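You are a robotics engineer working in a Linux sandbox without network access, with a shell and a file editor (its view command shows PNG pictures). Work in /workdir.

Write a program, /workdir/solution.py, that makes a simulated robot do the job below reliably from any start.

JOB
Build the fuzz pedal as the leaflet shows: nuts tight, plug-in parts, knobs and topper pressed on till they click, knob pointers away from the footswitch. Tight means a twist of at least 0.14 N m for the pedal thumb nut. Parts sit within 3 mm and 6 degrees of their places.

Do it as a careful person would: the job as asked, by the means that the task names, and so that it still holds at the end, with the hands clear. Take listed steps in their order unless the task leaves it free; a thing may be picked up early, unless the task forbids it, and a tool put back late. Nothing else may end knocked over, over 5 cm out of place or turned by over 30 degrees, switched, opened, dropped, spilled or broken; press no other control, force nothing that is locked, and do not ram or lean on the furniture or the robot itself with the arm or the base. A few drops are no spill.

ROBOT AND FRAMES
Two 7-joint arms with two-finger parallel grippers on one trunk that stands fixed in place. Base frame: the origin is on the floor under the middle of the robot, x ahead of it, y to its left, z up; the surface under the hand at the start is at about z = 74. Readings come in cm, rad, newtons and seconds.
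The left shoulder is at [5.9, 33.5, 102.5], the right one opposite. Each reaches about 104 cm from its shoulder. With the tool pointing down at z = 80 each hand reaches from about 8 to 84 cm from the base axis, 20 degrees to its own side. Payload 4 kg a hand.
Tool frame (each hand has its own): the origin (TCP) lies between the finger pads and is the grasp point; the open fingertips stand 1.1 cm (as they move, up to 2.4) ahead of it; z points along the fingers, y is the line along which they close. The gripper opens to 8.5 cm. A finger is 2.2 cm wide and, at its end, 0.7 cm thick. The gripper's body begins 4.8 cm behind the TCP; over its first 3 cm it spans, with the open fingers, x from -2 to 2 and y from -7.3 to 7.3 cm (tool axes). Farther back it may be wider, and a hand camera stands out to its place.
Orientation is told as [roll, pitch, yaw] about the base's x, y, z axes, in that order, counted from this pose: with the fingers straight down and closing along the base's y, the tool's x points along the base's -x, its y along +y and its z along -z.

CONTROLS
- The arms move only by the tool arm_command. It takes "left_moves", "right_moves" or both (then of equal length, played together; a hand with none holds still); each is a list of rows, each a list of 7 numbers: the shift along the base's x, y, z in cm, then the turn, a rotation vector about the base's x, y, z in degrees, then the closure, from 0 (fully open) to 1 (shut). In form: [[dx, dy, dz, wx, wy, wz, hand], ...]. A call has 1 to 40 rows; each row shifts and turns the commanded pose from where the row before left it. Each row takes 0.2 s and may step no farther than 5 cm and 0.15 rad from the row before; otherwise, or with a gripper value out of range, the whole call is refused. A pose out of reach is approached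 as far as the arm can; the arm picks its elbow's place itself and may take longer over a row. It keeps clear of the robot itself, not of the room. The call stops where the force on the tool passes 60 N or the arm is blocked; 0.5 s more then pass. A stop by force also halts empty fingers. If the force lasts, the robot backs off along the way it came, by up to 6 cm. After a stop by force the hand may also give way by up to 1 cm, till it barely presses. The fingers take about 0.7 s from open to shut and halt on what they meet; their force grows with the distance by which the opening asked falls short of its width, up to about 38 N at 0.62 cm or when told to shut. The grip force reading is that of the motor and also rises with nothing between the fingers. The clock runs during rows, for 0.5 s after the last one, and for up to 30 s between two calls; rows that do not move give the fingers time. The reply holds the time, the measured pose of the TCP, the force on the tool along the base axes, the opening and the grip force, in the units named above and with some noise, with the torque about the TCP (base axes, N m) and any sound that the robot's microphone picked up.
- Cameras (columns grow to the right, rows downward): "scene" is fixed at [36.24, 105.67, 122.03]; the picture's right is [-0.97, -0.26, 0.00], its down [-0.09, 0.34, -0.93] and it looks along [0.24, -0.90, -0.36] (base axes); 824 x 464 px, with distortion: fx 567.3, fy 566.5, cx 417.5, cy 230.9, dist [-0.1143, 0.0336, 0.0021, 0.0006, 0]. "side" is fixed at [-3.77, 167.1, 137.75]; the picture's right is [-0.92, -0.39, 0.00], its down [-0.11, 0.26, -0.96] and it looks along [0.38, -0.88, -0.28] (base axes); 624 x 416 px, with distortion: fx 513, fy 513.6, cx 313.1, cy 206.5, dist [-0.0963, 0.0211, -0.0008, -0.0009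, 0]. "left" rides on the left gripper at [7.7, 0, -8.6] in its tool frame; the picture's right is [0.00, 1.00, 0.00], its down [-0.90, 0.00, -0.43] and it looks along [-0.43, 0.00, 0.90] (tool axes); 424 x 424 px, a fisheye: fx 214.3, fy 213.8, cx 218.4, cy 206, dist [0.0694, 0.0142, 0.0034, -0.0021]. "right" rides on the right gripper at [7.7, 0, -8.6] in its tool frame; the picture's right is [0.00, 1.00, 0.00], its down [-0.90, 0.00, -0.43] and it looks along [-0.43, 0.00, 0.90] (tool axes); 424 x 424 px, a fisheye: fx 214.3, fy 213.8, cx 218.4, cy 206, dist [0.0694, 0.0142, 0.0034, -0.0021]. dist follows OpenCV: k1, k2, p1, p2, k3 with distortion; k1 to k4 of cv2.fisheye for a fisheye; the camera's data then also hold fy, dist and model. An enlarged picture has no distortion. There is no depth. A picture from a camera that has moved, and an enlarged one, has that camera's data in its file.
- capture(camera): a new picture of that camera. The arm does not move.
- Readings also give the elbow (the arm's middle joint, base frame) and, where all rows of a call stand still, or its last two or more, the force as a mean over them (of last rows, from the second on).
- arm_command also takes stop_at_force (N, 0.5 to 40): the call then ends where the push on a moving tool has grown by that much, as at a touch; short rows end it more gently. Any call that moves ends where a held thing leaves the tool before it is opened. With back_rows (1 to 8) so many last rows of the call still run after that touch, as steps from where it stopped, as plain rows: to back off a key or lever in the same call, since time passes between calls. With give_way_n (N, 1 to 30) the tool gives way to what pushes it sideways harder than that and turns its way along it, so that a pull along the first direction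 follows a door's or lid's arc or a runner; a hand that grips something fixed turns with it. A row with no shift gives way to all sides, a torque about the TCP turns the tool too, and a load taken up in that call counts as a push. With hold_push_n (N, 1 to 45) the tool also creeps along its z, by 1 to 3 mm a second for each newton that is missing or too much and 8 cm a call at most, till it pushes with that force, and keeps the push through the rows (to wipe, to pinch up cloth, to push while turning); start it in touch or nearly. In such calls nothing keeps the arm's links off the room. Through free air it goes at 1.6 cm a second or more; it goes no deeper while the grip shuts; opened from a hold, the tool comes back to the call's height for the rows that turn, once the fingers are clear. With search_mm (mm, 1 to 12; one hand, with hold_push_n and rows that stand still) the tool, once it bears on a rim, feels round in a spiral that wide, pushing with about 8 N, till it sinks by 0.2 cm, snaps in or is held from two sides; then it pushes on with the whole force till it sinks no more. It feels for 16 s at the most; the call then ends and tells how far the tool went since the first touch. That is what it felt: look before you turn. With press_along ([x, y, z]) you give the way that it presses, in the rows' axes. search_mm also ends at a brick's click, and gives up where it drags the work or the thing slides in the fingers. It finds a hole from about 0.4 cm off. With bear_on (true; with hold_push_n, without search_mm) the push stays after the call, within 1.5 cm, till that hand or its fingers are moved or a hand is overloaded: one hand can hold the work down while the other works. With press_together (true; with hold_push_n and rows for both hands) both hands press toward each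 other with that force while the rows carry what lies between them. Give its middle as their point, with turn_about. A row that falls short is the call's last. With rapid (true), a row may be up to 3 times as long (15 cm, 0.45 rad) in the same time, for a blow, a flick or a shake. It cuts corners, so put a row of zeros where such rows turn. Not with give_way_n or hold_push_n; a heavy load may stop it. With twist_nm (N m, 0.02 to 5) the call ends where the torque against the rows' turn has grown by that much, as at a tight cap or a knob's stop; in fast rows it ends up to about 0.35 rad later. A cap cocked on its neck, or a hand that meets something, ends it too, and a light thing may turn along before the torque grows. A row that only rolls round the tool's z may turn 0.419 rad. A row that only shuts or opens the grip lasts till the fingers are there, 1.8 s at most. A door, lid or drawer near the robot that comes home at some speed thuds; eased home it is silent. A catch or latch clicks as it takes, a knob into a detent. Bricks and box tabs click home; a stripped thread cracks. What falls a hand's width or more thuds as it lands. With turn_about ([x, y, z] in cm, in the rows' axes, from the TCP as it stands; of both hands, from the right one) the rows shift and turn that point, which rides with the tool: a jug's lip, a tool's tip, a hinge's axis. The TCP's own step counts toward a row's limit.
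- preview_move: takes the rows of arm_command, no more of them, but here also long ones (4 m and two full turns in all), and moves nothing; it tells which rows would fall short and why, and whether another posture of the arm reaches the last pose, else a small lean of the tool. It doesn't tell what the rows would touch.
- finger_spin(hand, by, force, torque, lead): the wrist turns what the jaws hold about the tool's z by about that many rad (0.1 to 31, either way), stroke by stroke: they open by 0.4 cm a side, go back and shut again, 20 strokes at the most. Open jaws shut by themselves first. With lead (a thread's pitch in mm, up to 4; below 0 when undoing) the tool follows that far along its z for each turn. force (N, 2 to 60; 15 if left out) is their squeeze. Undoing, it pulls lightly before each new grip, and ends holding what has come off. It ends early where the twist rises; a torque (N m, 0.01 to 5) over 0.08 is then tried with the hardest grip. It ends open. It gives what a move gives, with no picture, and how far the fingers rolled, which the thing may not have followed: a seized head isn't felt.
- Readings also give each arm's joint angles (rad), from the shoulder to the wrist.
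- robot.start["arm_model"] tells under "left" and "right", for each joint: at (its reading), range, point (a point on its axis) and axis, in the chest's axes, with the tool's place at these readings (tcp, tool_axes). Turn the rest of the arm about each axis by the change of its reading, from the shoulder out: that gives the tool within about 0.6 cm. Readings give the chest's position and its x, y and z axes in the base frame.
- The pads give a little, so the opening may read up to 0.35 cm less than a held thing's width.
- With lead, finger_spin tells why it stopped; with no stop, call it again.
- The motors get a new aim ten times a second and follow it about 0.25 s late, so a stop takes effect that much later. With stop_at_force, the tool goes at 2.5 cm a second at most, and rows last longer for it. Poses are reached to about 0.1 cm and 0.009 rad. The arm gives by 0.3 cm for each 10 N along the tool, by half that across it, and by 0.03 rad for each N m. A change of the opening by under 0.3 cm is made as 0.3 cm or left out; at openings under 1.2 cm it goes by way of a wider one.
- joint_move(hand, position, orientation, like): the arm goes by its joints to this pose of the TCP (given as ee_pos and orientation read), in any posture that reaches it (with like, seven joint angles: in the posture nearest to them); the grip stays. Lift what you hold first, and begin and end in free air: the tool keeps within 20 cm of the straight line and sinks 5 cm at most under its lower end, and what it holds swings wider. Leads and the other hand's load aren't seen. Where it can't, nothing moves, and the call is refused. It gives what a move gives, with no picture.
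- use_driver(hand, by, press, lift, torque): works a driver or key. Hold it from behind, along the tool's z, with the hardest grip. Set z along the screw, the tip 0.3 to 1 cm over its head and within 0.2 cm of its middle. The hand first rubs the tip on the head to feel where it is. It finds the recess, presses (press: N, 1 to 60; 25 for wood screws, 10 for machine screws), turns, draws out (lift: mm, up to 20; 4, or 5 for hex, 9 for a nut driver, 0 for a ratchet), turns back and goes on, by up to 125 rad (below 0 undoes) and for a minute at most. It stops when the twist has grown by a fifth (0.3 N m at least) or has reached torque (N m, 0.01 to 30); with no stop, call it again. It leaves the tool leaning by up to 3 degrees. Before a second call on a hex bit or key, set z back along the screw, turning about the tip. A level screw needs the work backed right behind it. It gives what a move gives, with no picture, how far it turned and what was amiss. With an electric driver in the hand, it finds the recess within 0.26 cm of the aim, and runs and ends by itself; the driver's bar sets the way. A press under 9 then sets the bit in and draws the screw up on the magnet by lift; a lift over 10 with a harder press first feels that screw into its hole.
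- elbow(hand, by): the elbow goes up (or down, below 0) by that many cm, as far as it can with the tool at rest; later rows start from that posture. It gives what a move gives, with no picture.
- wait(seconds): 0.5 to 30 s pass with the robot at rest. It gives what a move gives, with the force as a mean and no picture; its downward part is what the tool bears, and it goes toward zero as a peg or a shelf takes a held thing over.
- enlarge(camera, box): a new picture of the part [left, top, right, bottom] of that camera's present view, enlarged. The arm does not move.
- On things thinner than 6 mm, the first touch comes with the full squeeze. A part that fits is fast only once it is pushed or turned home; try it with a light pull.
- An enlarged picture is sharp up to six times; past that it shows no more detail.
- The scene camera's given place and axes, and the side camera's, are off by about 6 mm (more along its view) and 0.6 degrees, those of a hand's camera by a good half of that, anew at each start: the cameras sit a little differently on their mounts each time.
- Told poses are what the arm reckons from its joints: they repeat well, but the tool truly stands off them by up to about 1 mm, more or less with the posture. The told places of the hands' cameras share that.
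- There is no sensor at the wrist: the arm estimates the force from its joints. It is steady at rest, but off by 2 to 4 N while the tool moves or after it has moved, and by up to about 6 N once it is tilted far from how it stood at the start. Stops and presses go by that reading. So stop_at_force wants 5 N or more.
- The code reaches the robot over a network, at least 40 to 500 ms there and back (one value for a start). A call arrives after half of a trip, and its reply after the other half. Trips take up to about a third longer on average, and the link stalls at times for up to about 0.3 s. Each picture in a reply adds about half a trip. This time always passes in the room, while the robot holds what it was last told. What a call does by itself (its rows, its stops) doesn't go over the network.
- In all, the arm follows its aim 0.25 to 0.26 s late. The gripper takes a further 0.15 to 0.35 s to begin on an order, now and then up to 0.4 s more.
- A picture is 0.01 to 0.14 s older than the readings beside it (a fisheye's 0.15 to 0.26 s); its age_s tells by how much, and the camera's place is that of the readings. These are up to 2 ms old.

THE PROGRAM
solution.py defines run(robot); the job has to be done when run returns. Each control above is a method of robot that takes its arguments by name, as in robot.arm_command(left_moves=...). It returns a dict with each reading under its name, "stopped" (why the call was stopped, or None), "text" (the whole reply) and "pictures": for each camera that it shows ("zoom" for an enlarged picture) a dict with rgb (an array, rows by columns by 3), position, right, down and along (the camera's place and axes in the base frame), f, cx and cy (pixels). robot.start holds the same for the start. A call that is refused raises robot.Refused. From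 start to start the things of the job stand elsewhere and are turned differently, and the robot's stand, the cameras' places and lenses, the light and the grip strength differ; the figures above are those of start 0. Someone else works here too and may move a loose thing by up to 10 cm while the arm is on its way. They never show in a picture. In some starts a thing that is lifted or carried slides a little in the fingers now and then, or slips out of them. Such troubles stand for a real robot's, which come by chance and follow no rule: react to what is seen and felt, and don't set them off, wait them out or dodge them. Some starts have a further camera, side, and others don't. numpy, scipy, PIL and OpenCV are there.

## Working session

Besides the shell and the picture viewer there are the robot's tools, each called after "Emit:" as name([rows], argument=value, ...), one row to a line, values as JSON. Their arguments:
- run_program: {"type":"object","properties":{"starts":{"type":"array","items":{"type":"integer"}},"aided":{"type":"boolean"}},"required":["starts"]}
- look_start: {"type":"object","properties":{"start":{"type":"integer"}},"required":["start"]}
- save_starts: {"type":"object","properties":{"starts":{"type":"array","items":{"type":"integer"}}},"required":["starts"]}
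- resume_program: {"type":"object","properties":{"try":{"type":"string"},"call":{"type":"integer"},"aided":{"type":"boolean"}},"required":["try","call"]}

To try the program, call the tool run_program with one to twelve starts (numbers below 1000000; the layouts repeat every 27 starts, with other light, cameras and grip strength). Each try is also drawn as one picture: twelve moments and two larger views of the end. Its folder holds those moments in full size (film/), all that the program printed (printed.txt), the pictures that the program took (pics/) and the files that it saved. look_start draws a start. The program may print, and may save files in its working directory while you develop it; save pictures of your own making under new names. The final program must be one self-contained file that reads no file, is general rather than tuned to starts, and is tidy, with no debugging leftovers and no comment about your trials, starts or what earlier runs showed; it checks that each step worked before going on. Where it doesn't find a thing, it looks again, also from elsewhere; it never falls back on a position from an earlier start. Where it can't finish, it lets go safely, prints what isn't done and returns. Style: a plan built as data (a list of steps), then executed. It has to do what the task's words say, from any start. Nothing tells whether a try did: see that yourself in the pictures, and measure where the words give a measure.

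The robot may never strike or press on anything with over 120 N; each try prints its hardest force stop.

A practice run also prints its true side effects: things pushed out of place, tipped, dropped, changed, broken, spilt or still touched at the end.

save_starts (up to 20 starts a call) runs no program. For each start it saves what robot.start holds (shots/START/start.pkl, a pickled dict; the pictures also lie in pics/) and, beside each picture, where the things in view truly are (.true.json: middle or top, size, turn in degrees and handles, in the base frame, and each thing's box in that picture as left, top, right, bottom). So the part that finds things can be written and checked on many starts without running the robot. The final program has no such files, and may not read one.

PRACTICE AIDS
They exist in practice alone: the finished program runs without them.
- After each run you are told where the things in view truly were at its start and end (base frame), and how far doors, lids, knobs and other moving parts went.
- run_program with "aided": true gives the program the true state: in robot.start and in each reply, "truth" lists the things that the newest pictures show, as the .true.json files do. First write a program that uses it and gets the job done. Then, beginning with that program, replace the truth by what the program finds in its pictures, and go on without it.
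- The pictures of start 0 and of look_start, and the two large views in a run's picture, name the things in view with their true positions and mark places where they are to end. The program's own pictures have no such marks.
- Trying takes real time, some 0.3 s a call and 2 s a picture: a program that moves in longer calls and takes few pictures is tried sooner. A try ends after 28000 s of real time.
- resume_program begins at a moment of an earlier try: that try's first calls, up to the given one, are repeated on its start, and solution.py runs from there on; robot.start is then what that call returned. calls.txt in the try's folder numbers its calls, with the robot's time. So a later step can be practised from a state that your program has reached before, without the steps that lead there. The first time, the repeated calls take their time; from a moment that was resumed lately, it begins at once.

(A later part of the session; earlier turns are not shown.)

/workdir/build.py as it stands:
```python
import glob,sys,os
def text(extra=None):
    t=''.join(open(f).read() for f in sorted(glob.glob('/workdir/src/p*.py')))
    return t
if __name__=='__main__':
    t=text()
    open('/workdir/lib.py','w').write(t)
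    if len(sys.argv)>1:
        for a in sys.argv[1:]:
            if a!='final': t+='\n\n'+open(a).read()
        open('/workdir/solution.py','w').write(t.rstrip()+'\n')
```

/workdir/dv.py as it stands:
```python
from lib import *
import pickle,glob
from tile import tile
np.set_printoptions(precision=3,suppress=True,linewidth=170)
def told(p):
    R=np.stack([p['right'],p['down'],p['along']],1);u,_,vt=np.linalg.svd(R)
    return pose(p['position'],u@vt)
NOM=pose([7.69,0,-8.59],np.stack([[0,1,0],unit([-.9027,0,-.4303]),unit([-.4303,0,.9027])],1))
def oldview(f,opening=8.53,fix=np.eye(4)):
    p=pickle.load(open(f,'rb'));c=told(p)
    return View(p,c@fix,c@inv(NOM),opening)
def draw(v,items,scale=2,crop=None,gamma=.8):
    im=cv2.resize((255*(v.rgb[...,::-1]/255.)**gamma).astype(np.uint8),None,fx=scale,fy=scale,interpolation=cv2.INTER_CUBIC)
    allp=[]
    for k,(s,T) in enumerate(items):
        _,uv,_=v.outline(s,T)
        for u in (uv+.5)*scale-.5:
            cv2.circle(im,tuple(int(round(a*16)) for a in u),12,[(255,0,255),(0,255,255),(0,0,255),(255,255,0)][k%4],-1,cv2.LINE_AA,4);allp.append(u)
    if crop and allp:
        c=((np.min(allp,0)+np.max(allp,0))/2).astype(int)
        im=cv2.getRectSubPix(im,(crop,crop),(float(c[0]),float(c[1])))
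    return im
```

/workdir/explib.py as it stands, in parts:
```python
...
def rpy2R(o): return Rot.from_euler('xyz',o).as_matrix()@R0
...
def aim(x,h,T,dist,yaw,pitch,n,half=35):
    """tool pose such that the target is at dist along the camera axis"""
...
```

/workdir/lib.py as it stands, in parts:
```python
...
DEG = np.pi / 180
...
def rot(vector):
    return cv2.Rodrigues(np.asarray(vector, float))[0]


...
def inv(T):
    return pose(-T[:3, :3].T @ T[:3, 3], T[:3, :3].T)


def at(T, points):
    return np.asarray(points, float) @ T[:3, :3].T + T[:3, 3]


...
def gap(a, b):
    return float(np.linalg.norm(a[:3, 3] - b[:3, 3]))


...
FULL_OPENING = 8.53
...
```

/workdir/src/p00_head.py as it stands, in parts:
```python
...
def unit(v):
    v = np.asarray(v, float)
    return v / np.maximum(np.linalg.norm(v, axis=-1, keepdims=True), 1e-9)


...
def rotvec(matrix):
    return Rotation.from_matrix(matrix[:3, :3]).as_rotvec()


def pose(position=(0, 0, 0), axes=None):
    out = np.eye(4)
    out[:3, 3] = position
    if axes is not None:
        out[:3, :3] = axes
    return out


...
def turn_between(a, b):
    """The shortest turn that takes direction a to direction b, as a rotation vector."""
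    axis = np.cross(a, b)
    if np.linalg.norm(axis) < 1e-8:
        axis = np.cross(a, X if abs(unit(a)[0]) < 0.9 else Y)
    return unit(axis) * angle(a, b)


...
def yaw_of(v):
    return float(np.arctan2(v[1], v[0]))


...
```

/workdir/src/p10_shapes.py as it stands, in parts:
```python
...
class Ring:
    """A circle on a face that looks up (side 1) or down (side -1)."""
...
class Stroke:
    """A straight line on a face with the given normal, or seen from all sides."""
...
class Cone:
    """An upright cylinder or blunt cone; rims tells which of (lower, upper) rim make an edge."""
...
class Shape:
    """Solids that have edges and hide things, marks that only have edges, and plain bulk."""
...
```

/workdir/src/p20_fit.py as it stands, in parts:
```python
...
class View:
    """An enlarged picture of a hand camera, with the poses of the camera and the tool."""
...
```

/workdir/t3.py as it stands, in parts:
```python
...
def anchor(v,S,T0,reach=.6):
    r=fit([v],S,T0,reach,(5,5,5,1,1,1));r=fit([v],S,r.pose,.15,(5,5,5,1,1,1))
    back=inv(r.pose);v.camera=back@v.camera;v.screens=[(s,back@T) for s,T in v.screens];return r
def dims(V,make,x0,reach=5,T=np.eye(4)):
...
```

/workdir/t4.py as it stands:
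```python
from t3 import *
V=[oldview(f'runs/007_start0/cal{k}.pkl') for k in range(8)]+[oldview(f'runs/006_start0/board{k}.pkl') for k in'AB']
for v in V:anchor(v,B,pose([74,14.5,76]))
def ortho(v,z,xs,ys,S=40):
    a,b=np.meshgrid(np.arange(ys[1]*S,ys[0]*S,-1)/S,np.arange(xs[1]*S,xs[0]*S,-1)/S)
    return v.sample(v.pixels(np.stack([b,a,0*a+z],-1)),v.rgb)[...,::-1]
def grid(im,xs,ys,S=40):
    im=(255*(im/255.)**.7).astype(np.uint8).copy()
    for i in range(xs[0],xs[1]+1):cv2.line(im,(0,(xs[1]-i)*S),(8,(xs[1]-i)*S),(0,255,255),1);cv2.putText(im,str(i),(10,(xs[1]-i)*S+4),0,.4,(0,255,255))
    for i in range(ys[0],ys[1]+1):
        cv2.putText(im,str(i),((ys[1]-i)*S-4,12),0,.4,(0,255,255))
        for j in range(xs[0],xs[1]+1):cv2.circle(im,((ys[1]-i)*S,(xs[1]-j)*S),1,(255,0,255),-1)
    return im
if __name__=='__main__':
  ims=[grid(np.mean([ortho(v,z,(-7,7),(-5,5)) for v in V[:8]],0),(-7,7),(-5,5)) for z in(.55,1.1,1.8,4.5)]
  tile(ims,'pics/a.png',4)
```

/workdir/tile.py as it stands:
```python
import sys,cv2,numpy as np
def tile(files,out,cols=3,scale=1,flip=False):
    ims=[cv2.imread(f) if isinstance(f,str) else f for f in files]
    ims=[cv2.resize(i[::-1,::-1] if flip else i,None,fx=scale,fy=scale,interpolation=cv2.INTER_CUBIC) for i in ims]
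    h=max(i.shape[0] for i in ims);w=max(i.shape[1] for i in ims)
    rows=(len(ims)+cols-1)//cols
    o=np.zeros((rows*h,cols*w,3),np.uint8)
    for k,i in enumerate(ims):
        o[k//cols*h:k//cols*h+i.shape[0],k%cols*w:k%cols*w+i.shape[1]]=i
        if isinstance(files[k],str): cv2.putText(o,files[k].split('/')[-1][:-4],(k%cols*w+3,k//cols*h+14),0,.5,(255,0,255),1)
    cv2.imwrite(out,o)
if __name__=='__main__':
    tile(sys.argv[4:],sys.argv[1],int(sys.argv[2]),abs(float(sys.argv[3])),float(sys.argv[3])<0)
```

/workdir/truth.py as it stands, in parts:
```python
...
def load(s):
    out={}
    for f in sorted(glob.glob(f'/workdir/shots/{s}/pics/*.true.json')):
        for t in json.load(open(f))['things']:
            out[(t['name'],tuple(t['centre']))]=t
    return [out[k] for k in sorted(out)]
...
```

View /workdir/pics/a.png

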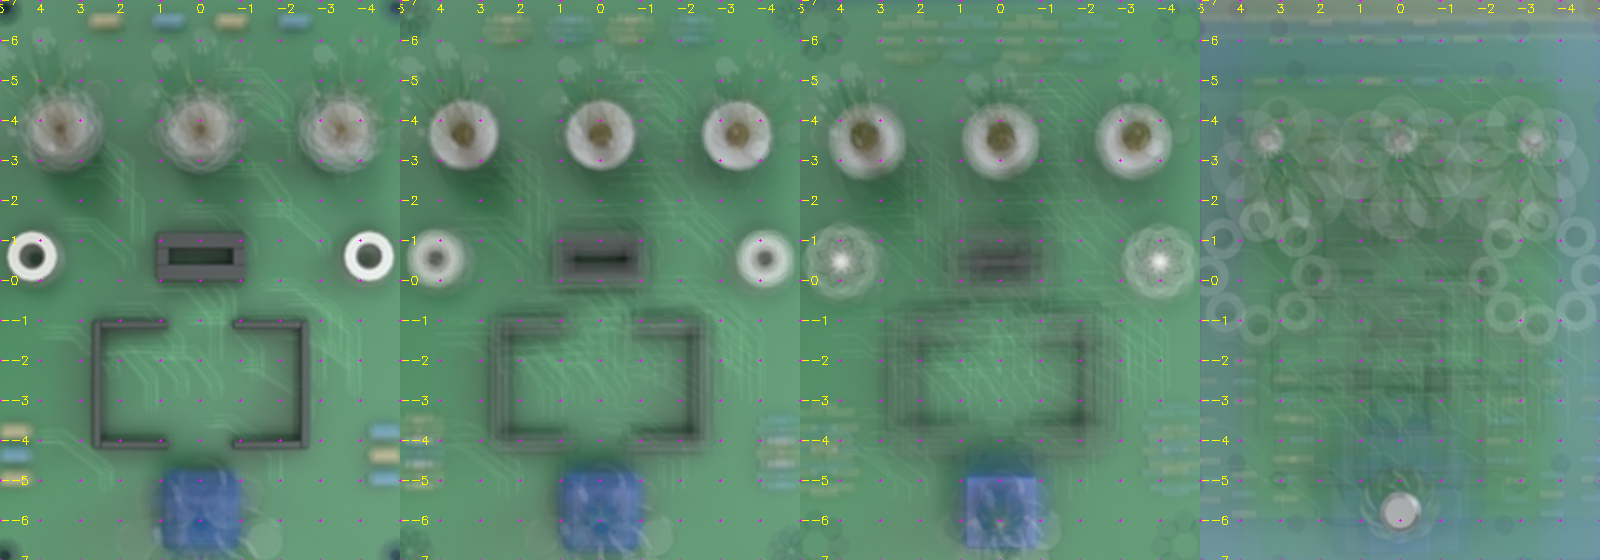

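```bash
cd /workdir; cat > t5.py <<'E'
from t4 import *
def board(full=True):
    S=[Box((-8.1,8.1),(-6.1,6.1),(-.16,0),skip=[(2,0)]),Box((-6.65,-4.95),(-.85,.85),(0,1.8)),Box((0,1.2),(-1.1,1.1),(0,.55))]
    M=[Ring(.3,0,(a,b)) for a in(-7,7) for b in(-5,5)]
    for y in(-4.2,4.2):S.append(Cone(.6,0,.55,(.6,y)));M.append(Ring(.33,.55,(.6,y)))
    for y in(-3.4,0,3.4):S+=[Cone(.85,0,1.1,(3.6,y)),Cone(.35,1.1,3.2,(3.6,y)),Cone(.3,3.2,4.45,(3.6,y))];M.append(Ring(.2,4.55,(3.6,y)))
    S+=[Cone(.6,1.8,3.3,(-5.8,0)),Cone(.5,3.3,4.45,(-5.8,0))];M.append(Ring(.4,4.55,(-5.8,0)))
    for s in(-1,1):
        S.append(Box((-4.2,-1),(s*2.5,s*2.7),(0,.55)))
        for x in(-4.2,-1.2):S.append(Box((x,x+.2),(s*.8,s*2.5),(0,.55)))
    return Shape(S,M)
FB=board()
fix=inv(NOM)@pose([-.144,.258,-.345],rot(np.array([-.145,-.298,-.022])*DEG))@NOM
Zs=[oldview(f'runs/006_start0/b_{k}a.pkl',fix=fix) for k in('fs','bat','mod','tr','pot')]
for v in Zs:
    r=fit([v],FB,pose([74,14.5,76.17]),.15,(1,1,.02,.002,.002,.002));print(r.pose[:3,3],r.score)
    back=inv(r.pose);v.camera=back@v.camera;v.screens=[]
A=V+Zs
print('sock',dims(A,lambda x,y,h,R,r:Shape([Cone(R,0,h,(x,y*j)) for j in(-1,1)],[Ring(r,h,(x,y*j)) for j in(-1,1)]),[.6,4.2,.55,.6,.33]))
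print('pot',dims(A,lambda x,y,h,R:Shape([Cone(R,0,h,(x,y*j),rims=(0,1),sides=False) for j in(-1,0,1)]),[3.6,3.4,1.1,.85]))
print('shaft',dims(A,lambda x,y,h,R:Shape([Cone(R,3.3,h,(x,y*j),rims=(0,1)) for j in(-1,0,1)]),[3.6,3.4,4.4,.3]))
print('fs',dims(A,lambda x,h,R:Shape([Box((x-R,x+R),(-R,R),(0,h))]),[-5.8,1.8,.85]))
print('fst',dims(A,lambda x,h,R:Shape([Cone(R,3.3,h,(x,0),rims=(0,1))]),[-5.8,4.4,.5]))
print('mod',dims(A,lambda x,h,a,b:Shape([Box((x-a,x+a),(-b,b),(0,h))]),[.6,.55,.6,1.1]))
print('slot',dims(Zs,lambda x,a,b:Shape([],[Stroke((x+s*a,-b,.55),(x+s*a,b,.55)) for s in(-1,1)]+[Stroke((x-a,s*b,.55),(x+a,s*b,.55)) for s in(-1,1)]),[.6,.2,.82]))
print('bat',dims(A,lambda x,h,a,b,t:Shape([Box((x-a,x+a),(j*b,j*(b+t)),(0,h)) for j in(-1,1)]),[-2.6,.55,1.6,2.5,.2]))
tile([draw(v,[(FB,np.eye(4))],1.5) for v in (Zs[0],Zs[3],Zs[4])],'pics/a.png',3)
E
python3 t5.py
```

```text
[74.067 14.51  76.168] 0.44938452530703427
[73.949 14.533 76.174] 0.41031655702850856
[74.058 14.528 76.173] 0.570333739345894
[73.941 14.56  76.17 ] 0.670646284223573
[73.988 14.424 76.171] 0.4949821788344051
sock (array([0.598, 4.204, 0.602, 0.596, 0.306]), 0.81)
pot (array([3.6  , 3.402, 1.32 , 0.845]), 0.85)
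shaft (array([3.59 , 3.401, 4.135, 0.294]), 0.74)
fs (array([-5.804,  1.784,  0.879]), 0.76)
fst (array([-5.802,  4.403,  0.492]), 0.68)
mod (array([0.588, 0.609, 0.597, 1.103]), 0.76)
slot (array([0.611, 0.216, 0.799]), 0.54)
bat (array([-2.61 ,  0.632,  1.597,  2.504,  0.19 ]), 0.68)
```

View /workdir/pics/a.png

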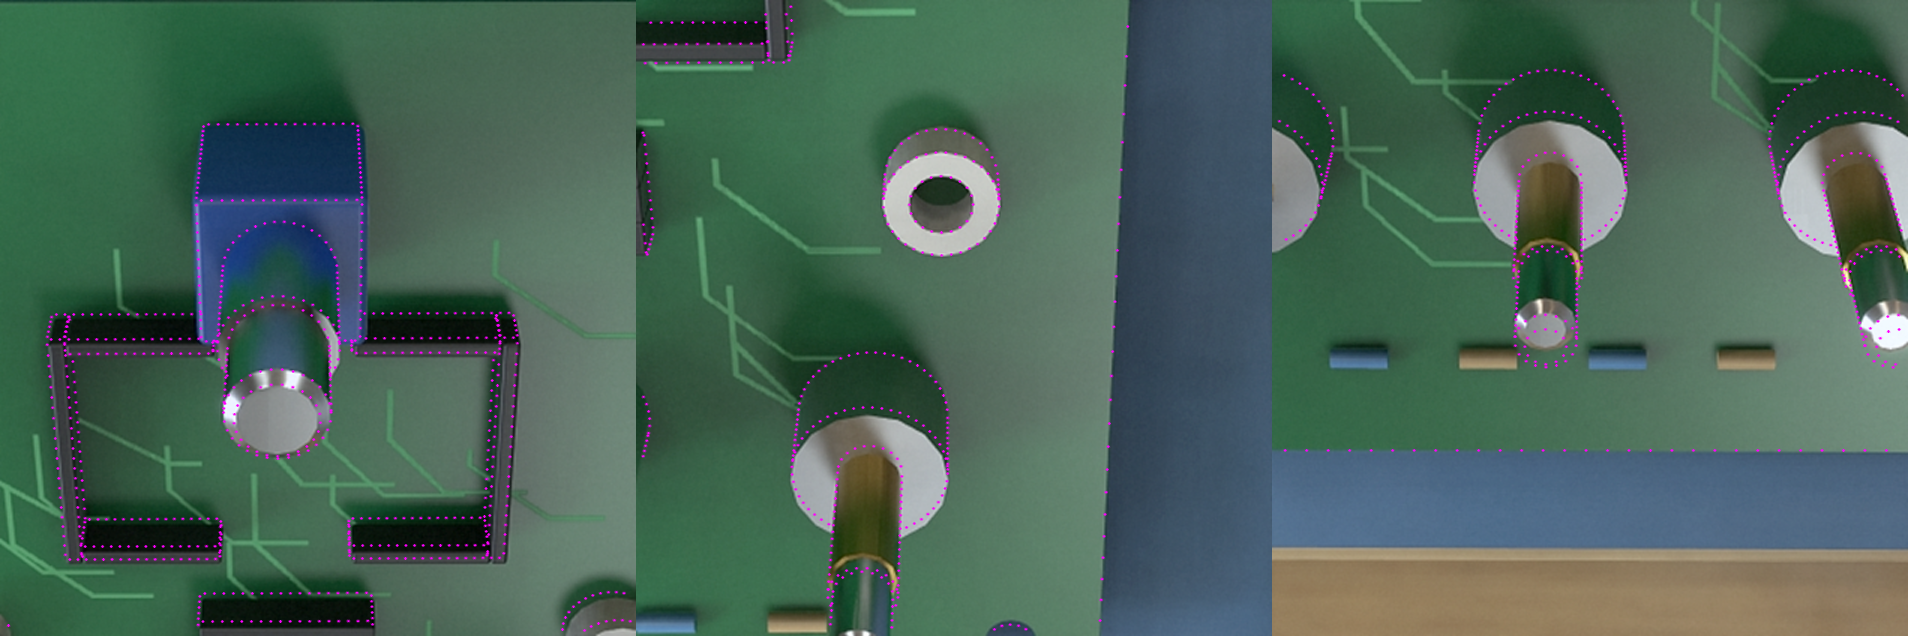

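```bash
cd /workdir; cat > t6.py <<'E'
from t3 import *
d='runs/006_start0/'
fix=inv(NOM)@pose([-.144,.258,-.345],rot(np.array([-.145,-.298,-.022])*DEG))@NOM
ims=[]
F=Shape([Box((-8.5,8.5),(-6.5,6.5),(-.2,0),skip=[(2,0)])],[Ring(.3,0,(a,b)) for a in(-7,7) for b in(-5,5)],step=.12)
V=[oldview(d+f'face{k}.pkl',fix=fix) for k in'AB']
for v in V:r=anchor(v,F,pose([74,30.5,76.2]));print(r.pose[:3,3],rotvec(r.pose)/DEG,r.score)
print('hole',dims(V,lambda r,a,b:Shape([],[Ring(r,0,(a*i,b*j)) for i in(-1,1) for j in(-1,1)]),[.32,7,5]))
print('pot',dims(V,lambda r,a,b:Shape([],[Ring(r,0,(a,b*j)) for j in(-1,0,1)]),[.42,3.6,3.4]))
print('fs',dims(V,lambda r,a:Shape([],[Ring(r,0,(a,0))]),[.68,-5.8]))
print('hd',dims(V,lambda x,h,r:Shape([],[Stroke((x+s*r*.85,-2.5,h+s*r*.5),(x+s*r*.85,2.5,h+s*r*.5)) for s in(-1,1)]),[.6,2.2,.35],8))
H=Shape([Box((.25,.95),(-3.9,3.9),(1.85,2.55))]+[Cone(.35,0,2.2,(.6,s*3.5)) for s in(-1,1)])
ims+=[draw(v,[(F,np.eye(4)),(H,np.eye(4))],1.4) for v in V]
BS=Shape([Box((-8.5,8.5),(-6.5,6.5),(-.3,0))],[],step=.12)
V=[oldview(d+f'base{k}.pkl') for k in'AB']
for v in V:r=anchor(v,BS,pose([72.5,-2.5,75.7]));print(r.pose[:3,3],rotvec(r.pose)/DEG,r.score)
print('post',dims(V,lambda a,b,h,R:Shape([Cone(R,0,h,(a*i,b*j)) for i in(-1,1) for j in(-1,1)]),[7,5,5.5,.25],6))
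P=Shape([Cone(.25,0,5.5,(7*i,5*j)) for i in(-1,1) for j in(-1,1)])
ims+=[draw(v,[(BS,np.eye(4)),(P,np.eye(4))],1.4) for v in V]
def frame(t=.25,h=4):return Shape([Box((s*8.5,s*(8.5-t)),(-6.5,6.5),(0,h)) for s in(-1,1)]+[Box((-8.5,8.5),(s*6.5,s*(6.5-t)),(0,h)) for s in(-1,1)],step=.12)
V=[oldview(d+f'frame{k}.pkl') for k in'AB']
for v in V:r=anchor(v,frame(),pose([73.5,-20,75.1]));print(r.pose[:3,3],rotvec(r.pose)/DEG,r.score)
print('frame',dims(V,frame,[.25,4]))
ims+=[draw(v,[(frame(),np.eye(4))],1.4) for v in V]
tile(ims,'pics/a.png',3)
E
python3 t6.py
```

```text
[74.004 30.527 76.276] [ 0.236 -0.761 -0.022] 0.9905449785205815
[73.968 30.545 76.319] [ 0.306 -0.584  0.021] 0.9908553366104705
hole (array([0.305, 7.002, 5.001]), 0.99)
pot (array([0.447, 3.604, 3.402]), 0.98)
fs (array([ 0.696, -5.801]), 0.99)
hd (array([0.526, 1.976, 0.204]), 0.84)
[72.793 -2.568 75.632] [0.438 0.354 0.135] 0.8320774120270595
[72.634 -2.347 75.626] [-0.126  0.148 -0.128] 0.827013403321538
post (array([7.013, 5.012, 5.192, 0.207]), 0.74)
[ 73.638 -20.114  74.559] [-0.116  0.027  0.072] 0.8624017431820042
[ 73.645 -19.875  74.525] [0.052 0.331 0.017] 0.8558898114690184
frame (array([0.273, 4.001]), 0.89)
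```

View /workdir/pics/a.png

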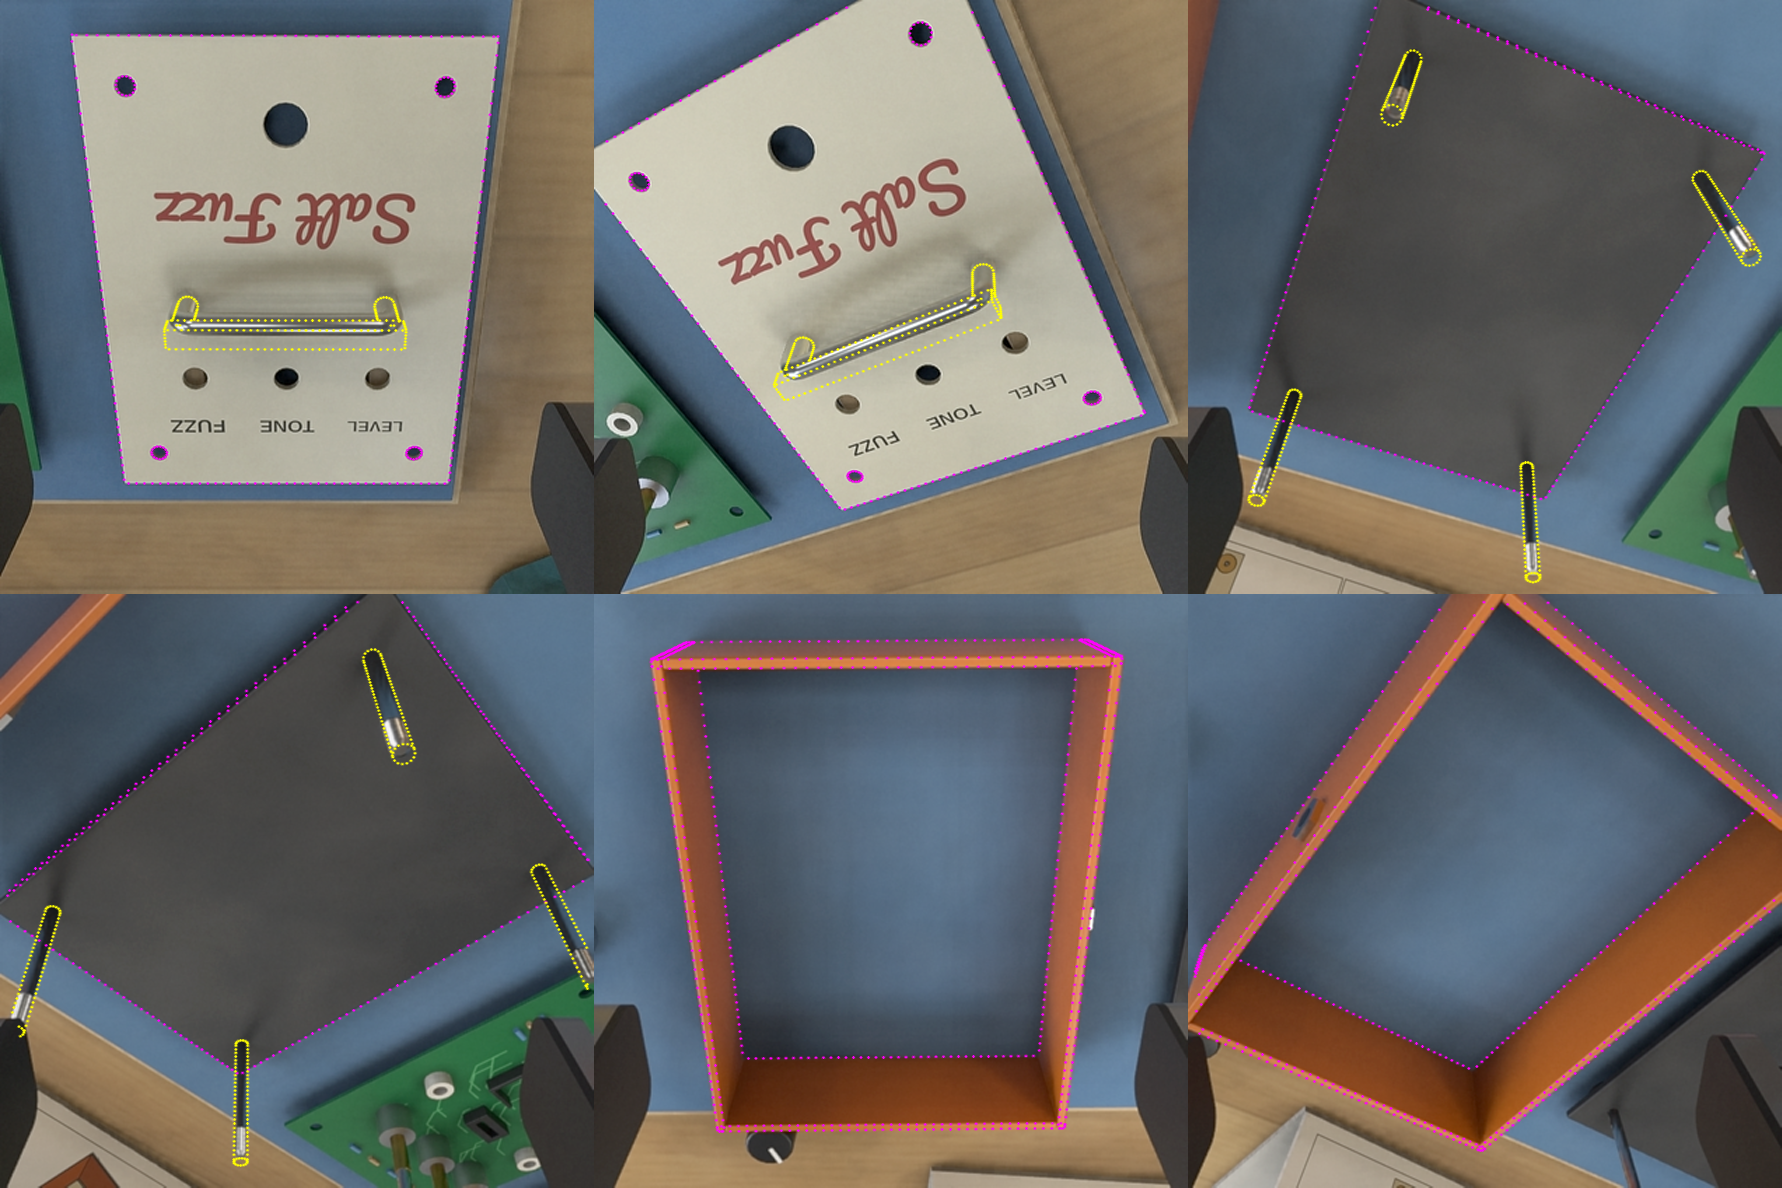

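```bash
cd /workdir
cat > src/p30_hands.py <<'E'

# ---------------------------------------------------------------------------- arms and cameras

TOOL_DOWN = np.diag([-1.0, 1.0, -1.0])
MOUNT = pose([7.69, 0, -8.59], np.stack([Y, unit([-0.9027, 0, -0.4303]), unit([-0.4303, 0, 0.9027])], 1))
UPPER_ARM, FOREARM, WRIST_TO_TCP = 42.1, 31.4, 31.0
FULL_STRETCH = 72.6


class Trouble(Exception):
    """A step did not go as it should."""


class Rig:
    """The robot and its latest readings."""

    def __init__(self, robot):
        self.robot, self.readings = robot, dict(robot.start)
        self.hands = [Hand(self, "left"), Hand(self, "right")]

    def call(self, control, **arguments):
        try:
            reply = getattr(self.robot, control)(**arguments)
        except self.robot.Refused as refusal:
            raise Trouble(f"{control} was refused: {refusal}") from None
        self.readings.update(reply)
        return reply


class Hand:
    def __init__(self, rig, name):
        self.rig, self.name = rig, name
        self.side = 1 if name == "left" else -1
        self.shoulder = np.add(rig.readings["arm_model"][name]["point"][1], rig.readings["chest position"])
        self.lens = rig.readings["pictures"][name]
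        self.mount, self.aim, self.closure = MOUNT, self.pose, 0.0

    def reading(self, what):
        return np.array(self.rig.readings[f"{self.name}_{what}"], float)

    @property
    def pose(self):
        return pose(self.reading("ee_pos"), Rotation.from_euler("xyz", self.reading("orientation")).as_matrix() @ TOOL_DOWN)

    @property
    def opening(self):
        return float(self.reading("opening"))

    # The arm, taken with its elbow up.

    def forearm(self, position, pointing):
        """The forearm's axes (up, across, along) and the distance from shoulder to wrist."""
        span = position - WRIST_TO_TCP * pointing - self.shoulder
        stretch, out = np.linalg.norm(span), unit(span)
        dip = np.arccos(np.clip((FOREARM ** 2 + stretch ** 2 - UPPER_ARM ** 2) / (2 * FOREARM * stretch), -1, 1))
        up = unit(Z - out[2] * out)
        along, up = np.cos(dip) * out - np.sin(dip) * up, np.sin(dip) * out + np.cos(dip) * up
        return np.stack([up, np.cross(along, up), along], 1), stretch

    def untwisted(self, position, pointing):
        axes = self.forearm(position, pointing)[0]
        return rot(turn_between(axes[:, 2], pointing)) @ axes

    def twist(self, T):
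        """The tool's roll against the forearm: 0 with the camera on top."""
        return yaw_of(self.untwisted(T[:3, 3], T[:3, 2]).T @ T[:3, 0])

    def strain(self, T):
        """How near a pose is to the ends of the arm's range: 0 when easy, infinite when beyond."""
        axes, stretch = self.forearm(T[:3, 3], T[:3, 2])
        up, across, along = T[:3, 2] @ axes
        bend, twist = np.arccos(np.clip(along, -1, 1)), self.twist(T)
        last_joint = twist + np.arctan(across / (-up + 1e-9)) * min(1, bend / 0.5)
        excess = np.array([(stretch - 69) / (FULL_STRETCH - 69), (38 - stretch) / 8, (bend - 1.7) / 0.25,
                           (max(abs(twist), abs(last_joint)) - 2.0) / 0.75])
        if excess.max() > 1:
            return np.inf
        return float((np.maximum(excess, 0) ** 2).sum() + max(0, 1 - bend / 0.3) * 0.5)

    def sweep(self, start, end, twist):
        """Poses from start to end, one a row, that never roll the wrist past its stop."""
        swing, target = turn_between(start[:3, 2], end[:3, 2]), self.twist(end)

        def between(s):
            position = start[:3, 3] + s * (end[:3, 3] - start[:3, 3])
            axes = self.untwisted(position, rot(s * swing) @ start[:3, 2])
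            return pose(position, axes @ rot((twist + s * (target - twist)) * Z))

        count = max(1, int(np.ceil(max(gap(start, end) / 4.5, np.linalg.norm(swing) / 0.14))))
        while True:
            poses = [start] + [between((k + 1) / count) for k in range(count)]
            worst = max(np.linalg.norm(rotvec(inv(a) @ b)) for a, b in zip(poses, poses[1:])) / 0.145
            if worst <= 1:
                return poses[1:]
            count = max(count + 1, int(count * worst))

    def present_twist(self):
        joints = self.reading("joint angles")
        felt = joints[4] + self.side * joints[6] if self.side > 0 else -joints[4] - joints[6]
        twist = self.twist(self.aim)
        return twist + 2 * np.pi * round((felt - twist) / (2 * np.pi))

    # Commands.

    def follow(self, poses, rest=0, **options):
        """Sends the tool through the poses and tells why it was stopped, if it was."""
        poses = list(poses) + [poses[-1] if poses else self.aim] * rest
        for first in range(0, len(poses), 40):
            rows = []
            for T in poses[first:first + 40]:
                turn = rotvec(T[:3, :3] @ self.aim[:3, :3].T) / DEG
                rows.append([*map(float, T[:3, 3] - self.aim[:3, 3]), *map(float, turn), self.closure])
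                self.aim = T
            try:
                reply = self.rig.call("arm_command", **{f"{self.name}_moves": rows}, **options)
            except Trouble:
                self.aim = self.pose
                raise
            if reply["stopped"] or options or gap(self.aim, self.pose) > 1.5:
                self.aim = self.pose
            if reply["stopped"]:
                return reply["stopped"]
        return None

    def slide(self, T, step=2.5, rest=0, **options):
        """Goes straight to a pose nearby."""
        shift, turn = T[:3, 3] - self.aim[:3, 3], rotvec(T[:3, :3] @ self.aim[:3, :3].T)
        count = max(1, int(np.ceil(max(np.linalg.norm(shift) / step, np.linalg.norm(turn) / 0.1))))
        steps = np.arange(1, count + 1) / count
        return self.follow([pose(self.aim[:3, 3] + s * shift, rot(s * turn) @ self.aim[:3, :3]) for s in steps],
                           rest, **options)

    def set_opening(self, width, now=True):
        self.closure = float(np.clip(1 - width / FULL_OPENING, 0, 1))
        if now:
            self.follow([self.aim])

    def look(self, points, margin=0.0):
        """An enlarged picture of the given places."""
        tool = self.pose
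        camera = tool @ self.mount
        p = at(inv(camera), np.atleast_2d(points))
        p = np.concatenate([p + margin * d for d in (X, -X, Y, -Y)])
        off_axis = np.maximum(np.hypot(p[:, 0], p[:, 1]), 1e-6)
        theta = np.arctan2(off_axis, p[:, 2])
        bent = theta * np.polyval([*self.lens["dist"][::-1], 1], theta ** 2)
        uv = p[:, :2] * (self.lens["f"] * bent / off_axis)[:, None] + [self.lens["cx"], self.lens["cy"]]
        size = len(self.lens["rgb"])
        half = np.clip(np.ptp(uv, axis=0).max() / 2, size / 12, size / 2.6)
        middle = np.clip((uv.min(0) + uv.max(0)) / 2, half, size - half)
        box = [round(float(v)) for v in (*(middle - half), *(middle + half))]
        picture = self.rig.call("enlarge", camera=self.name, box=box)["pictures"]["zoom"]
        return View(picture, camera, tool, self.opening)


def tool_axes(azimuth, tilt):
    """The tool leaning by tilt, its fingers pointing along azimuth, the camera on top."""
    return rot((azimuth + np.pi) * Z) @ rot(tilt * Y) @ TOOL_DOWN

E
cat > rec.py <<'E'
import pickle as _pickle, time as _time
class Rec:
    """dev only: logs every call, and every view"""
    def __init__(s,robot):
        s._r=robot;s.start=robot.start;s.Refused=robot.Refused;s.n=0;s.f=open('log.pkl','wb');s.last=robot.start;s.truth={};s.t0=_time.time()
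        s._put('start',{},robot.start)
    def _put(s,name,k,r):
        q={a:b for a,b in r.items() if a!='pictures'}
        _pickle.dump((s.n,name,k,q),s.f);s.f.flush()
        s.last=r
    def __getattr__(s,name):
        def f(**k):
            r=getattr(s._r,name)(**k);s.n+=1;s._put(name,k,r);return r
        return f
_views=open('views.pkl','wb')
_look=Hand.look
def _rlook(self,*a,**k):
    v=_look(self,*a,**k);r=self.rig.robot
    v.n=r.n
    import sys as _s
    _pickle.dump(dict(n=r.n,hand=self.name,tag=globals().get('TAG') or _s._getframe(1).f_code.co_name,camera=v.camera,tool=v.tool,opening=v.opening,f=v.f,cx=v.centre[0],cy=v.centre[1],truth=r.last.get('truth'),jpg=cv2.imencode('.png',v.rgb)[1]),_views);_views.flush()
    return v
Hand.look=_rlook
np.set_printoptions(precision=3,suppress=True,linewidth=200)
E
cat >> dv.py <<'E'
def loadall(f):
    out=[]
    with open(f,'rb') as h:
        while True:
            try:out.append(pickle.load(h))
            except EOFError:return out
def run_dir(k):
    return sorted(glob.glob(f'/workdir/runs/{int(k):03d}_*'))[-1] if str(k).isdigit() else k
def views(d):
    out=[]
    for r in loadall(run_dir(d)+'/views.pkl'):
        r['rgb']=cv2.imdecode(r.pop('jpg'),1)
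        v=View(r,r['camera'],r['tool'],r['opening']);v.n=r['n'];v.tag=r['tag'];v.hand=r['hand'];v.truth=r['truth'];out.append(v)
    return out
def log(d):return loadall(run_dir(d)+'/log.pkl')
def label(im,t):
    im=np.ascontiguousarray(im).copy();cv2.putText(im,str(t),(3,14),0,.5,(255,0,255),1);return im
def sheet(V,out='pics/a.png',cols=4,scale=1):tile([label(v.rgb[...,::-1],f'{v.n} {v.tag}') for v in V],out,cols,scale)
E
python3 build.py; python3 - <<'E'
from dv import *
import re
from explib import rpy2R
class R: pass
r=R();r.start=pickle.load(open('shots/0/start.pkl','rb'));rig=Rig(r)
L=open('runs/007_start0/printed.txt').read().split('\n')
for l in L[8:38:2]:
    a=[eval(x) for x in re.findall(r'\[[^\]]*\]',l)]
    T=pose(a[0],rpy2R(a[1]));print(round(rig.hands[0].twist(T),2),a[2][4],a[2][6],round(rig.hands[0].strain(T),2))
for s in range(6):
    r.start=pickle.load(open(f'shots/{s}/start.pkl','rb'));rig=Rig(r)
    print([(round(h.twist(h.pose),2),h.reading('joint angles')[[4,6]]) for h in rig.hands])
print(tool_axes(0,.4))
E
```

```text
2.91 0.368 2.67 inf
2.86 0.396 2.758 inf
2.06 0.3 1.983 0.51
1.26 0.201 1.213 0.46
0.46 0.101 0.438 0.47
-0.34 0.0 -0.323 0.49
-1.13 -0.091 -1.105 0.53
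-1.93 -0.19 -1.869 0.51
-2.74 -0.286 -2.642 1.45
-0.02 0.082 -0.073 0.0
-0.01 0.106 -0.093 0.19
-0.15 -0.093 -0.089 0.63
-0.08 -0.154 0.038 0.06
1.24 0.19 1.433 0.19
-0.02 0.19 -0.157 0.0
[(2.98, array([0.175, 2.822])), (-2.83, array([0.435, 2.466]))]
[(2.67, array([0.119, 2.573])), (-2.94, array([0.545, 2.442]))]
[(2.87, array([0.318, 2.599])), (-2.71, array([0.216, 2.512]))]
[(2.93, array([0.126, 2.824])), (-2.93, array([0.487, 2.492]))]
[(2.99, array([0.527, 2.489])), (-2.55, array([0.122, 2.459]))]
[(2.97, array([0.572, 2.433])), (-2.85, array([0.452, 2.471]))]
[[ 0.921 -0.     0.389]
 [-0.    -1.    -0.   ]
 [ 0.389  0.    -0.921]]
```

```bash
cd /workdir; ls; wc -l src/*.py
```

```text
build.py
dv.py
e1.py
e2.py
e3.py
e4.py
e5.py
explib.py
g.py
kin.py
lib.py
mk.py
pics
rec.py
rect.py
runs
shots
solution.py
src
start0
t1.py
t2.py
t3.py
t4.py
t5.py
t6.py
tile.py
truth.py
   92 src/p00_head.py
  129 src/p10_shapes.py
   32 src/p15_models.py
  124 src/p20_fit.py
  159 src/p30_hands.py
  536 total
```

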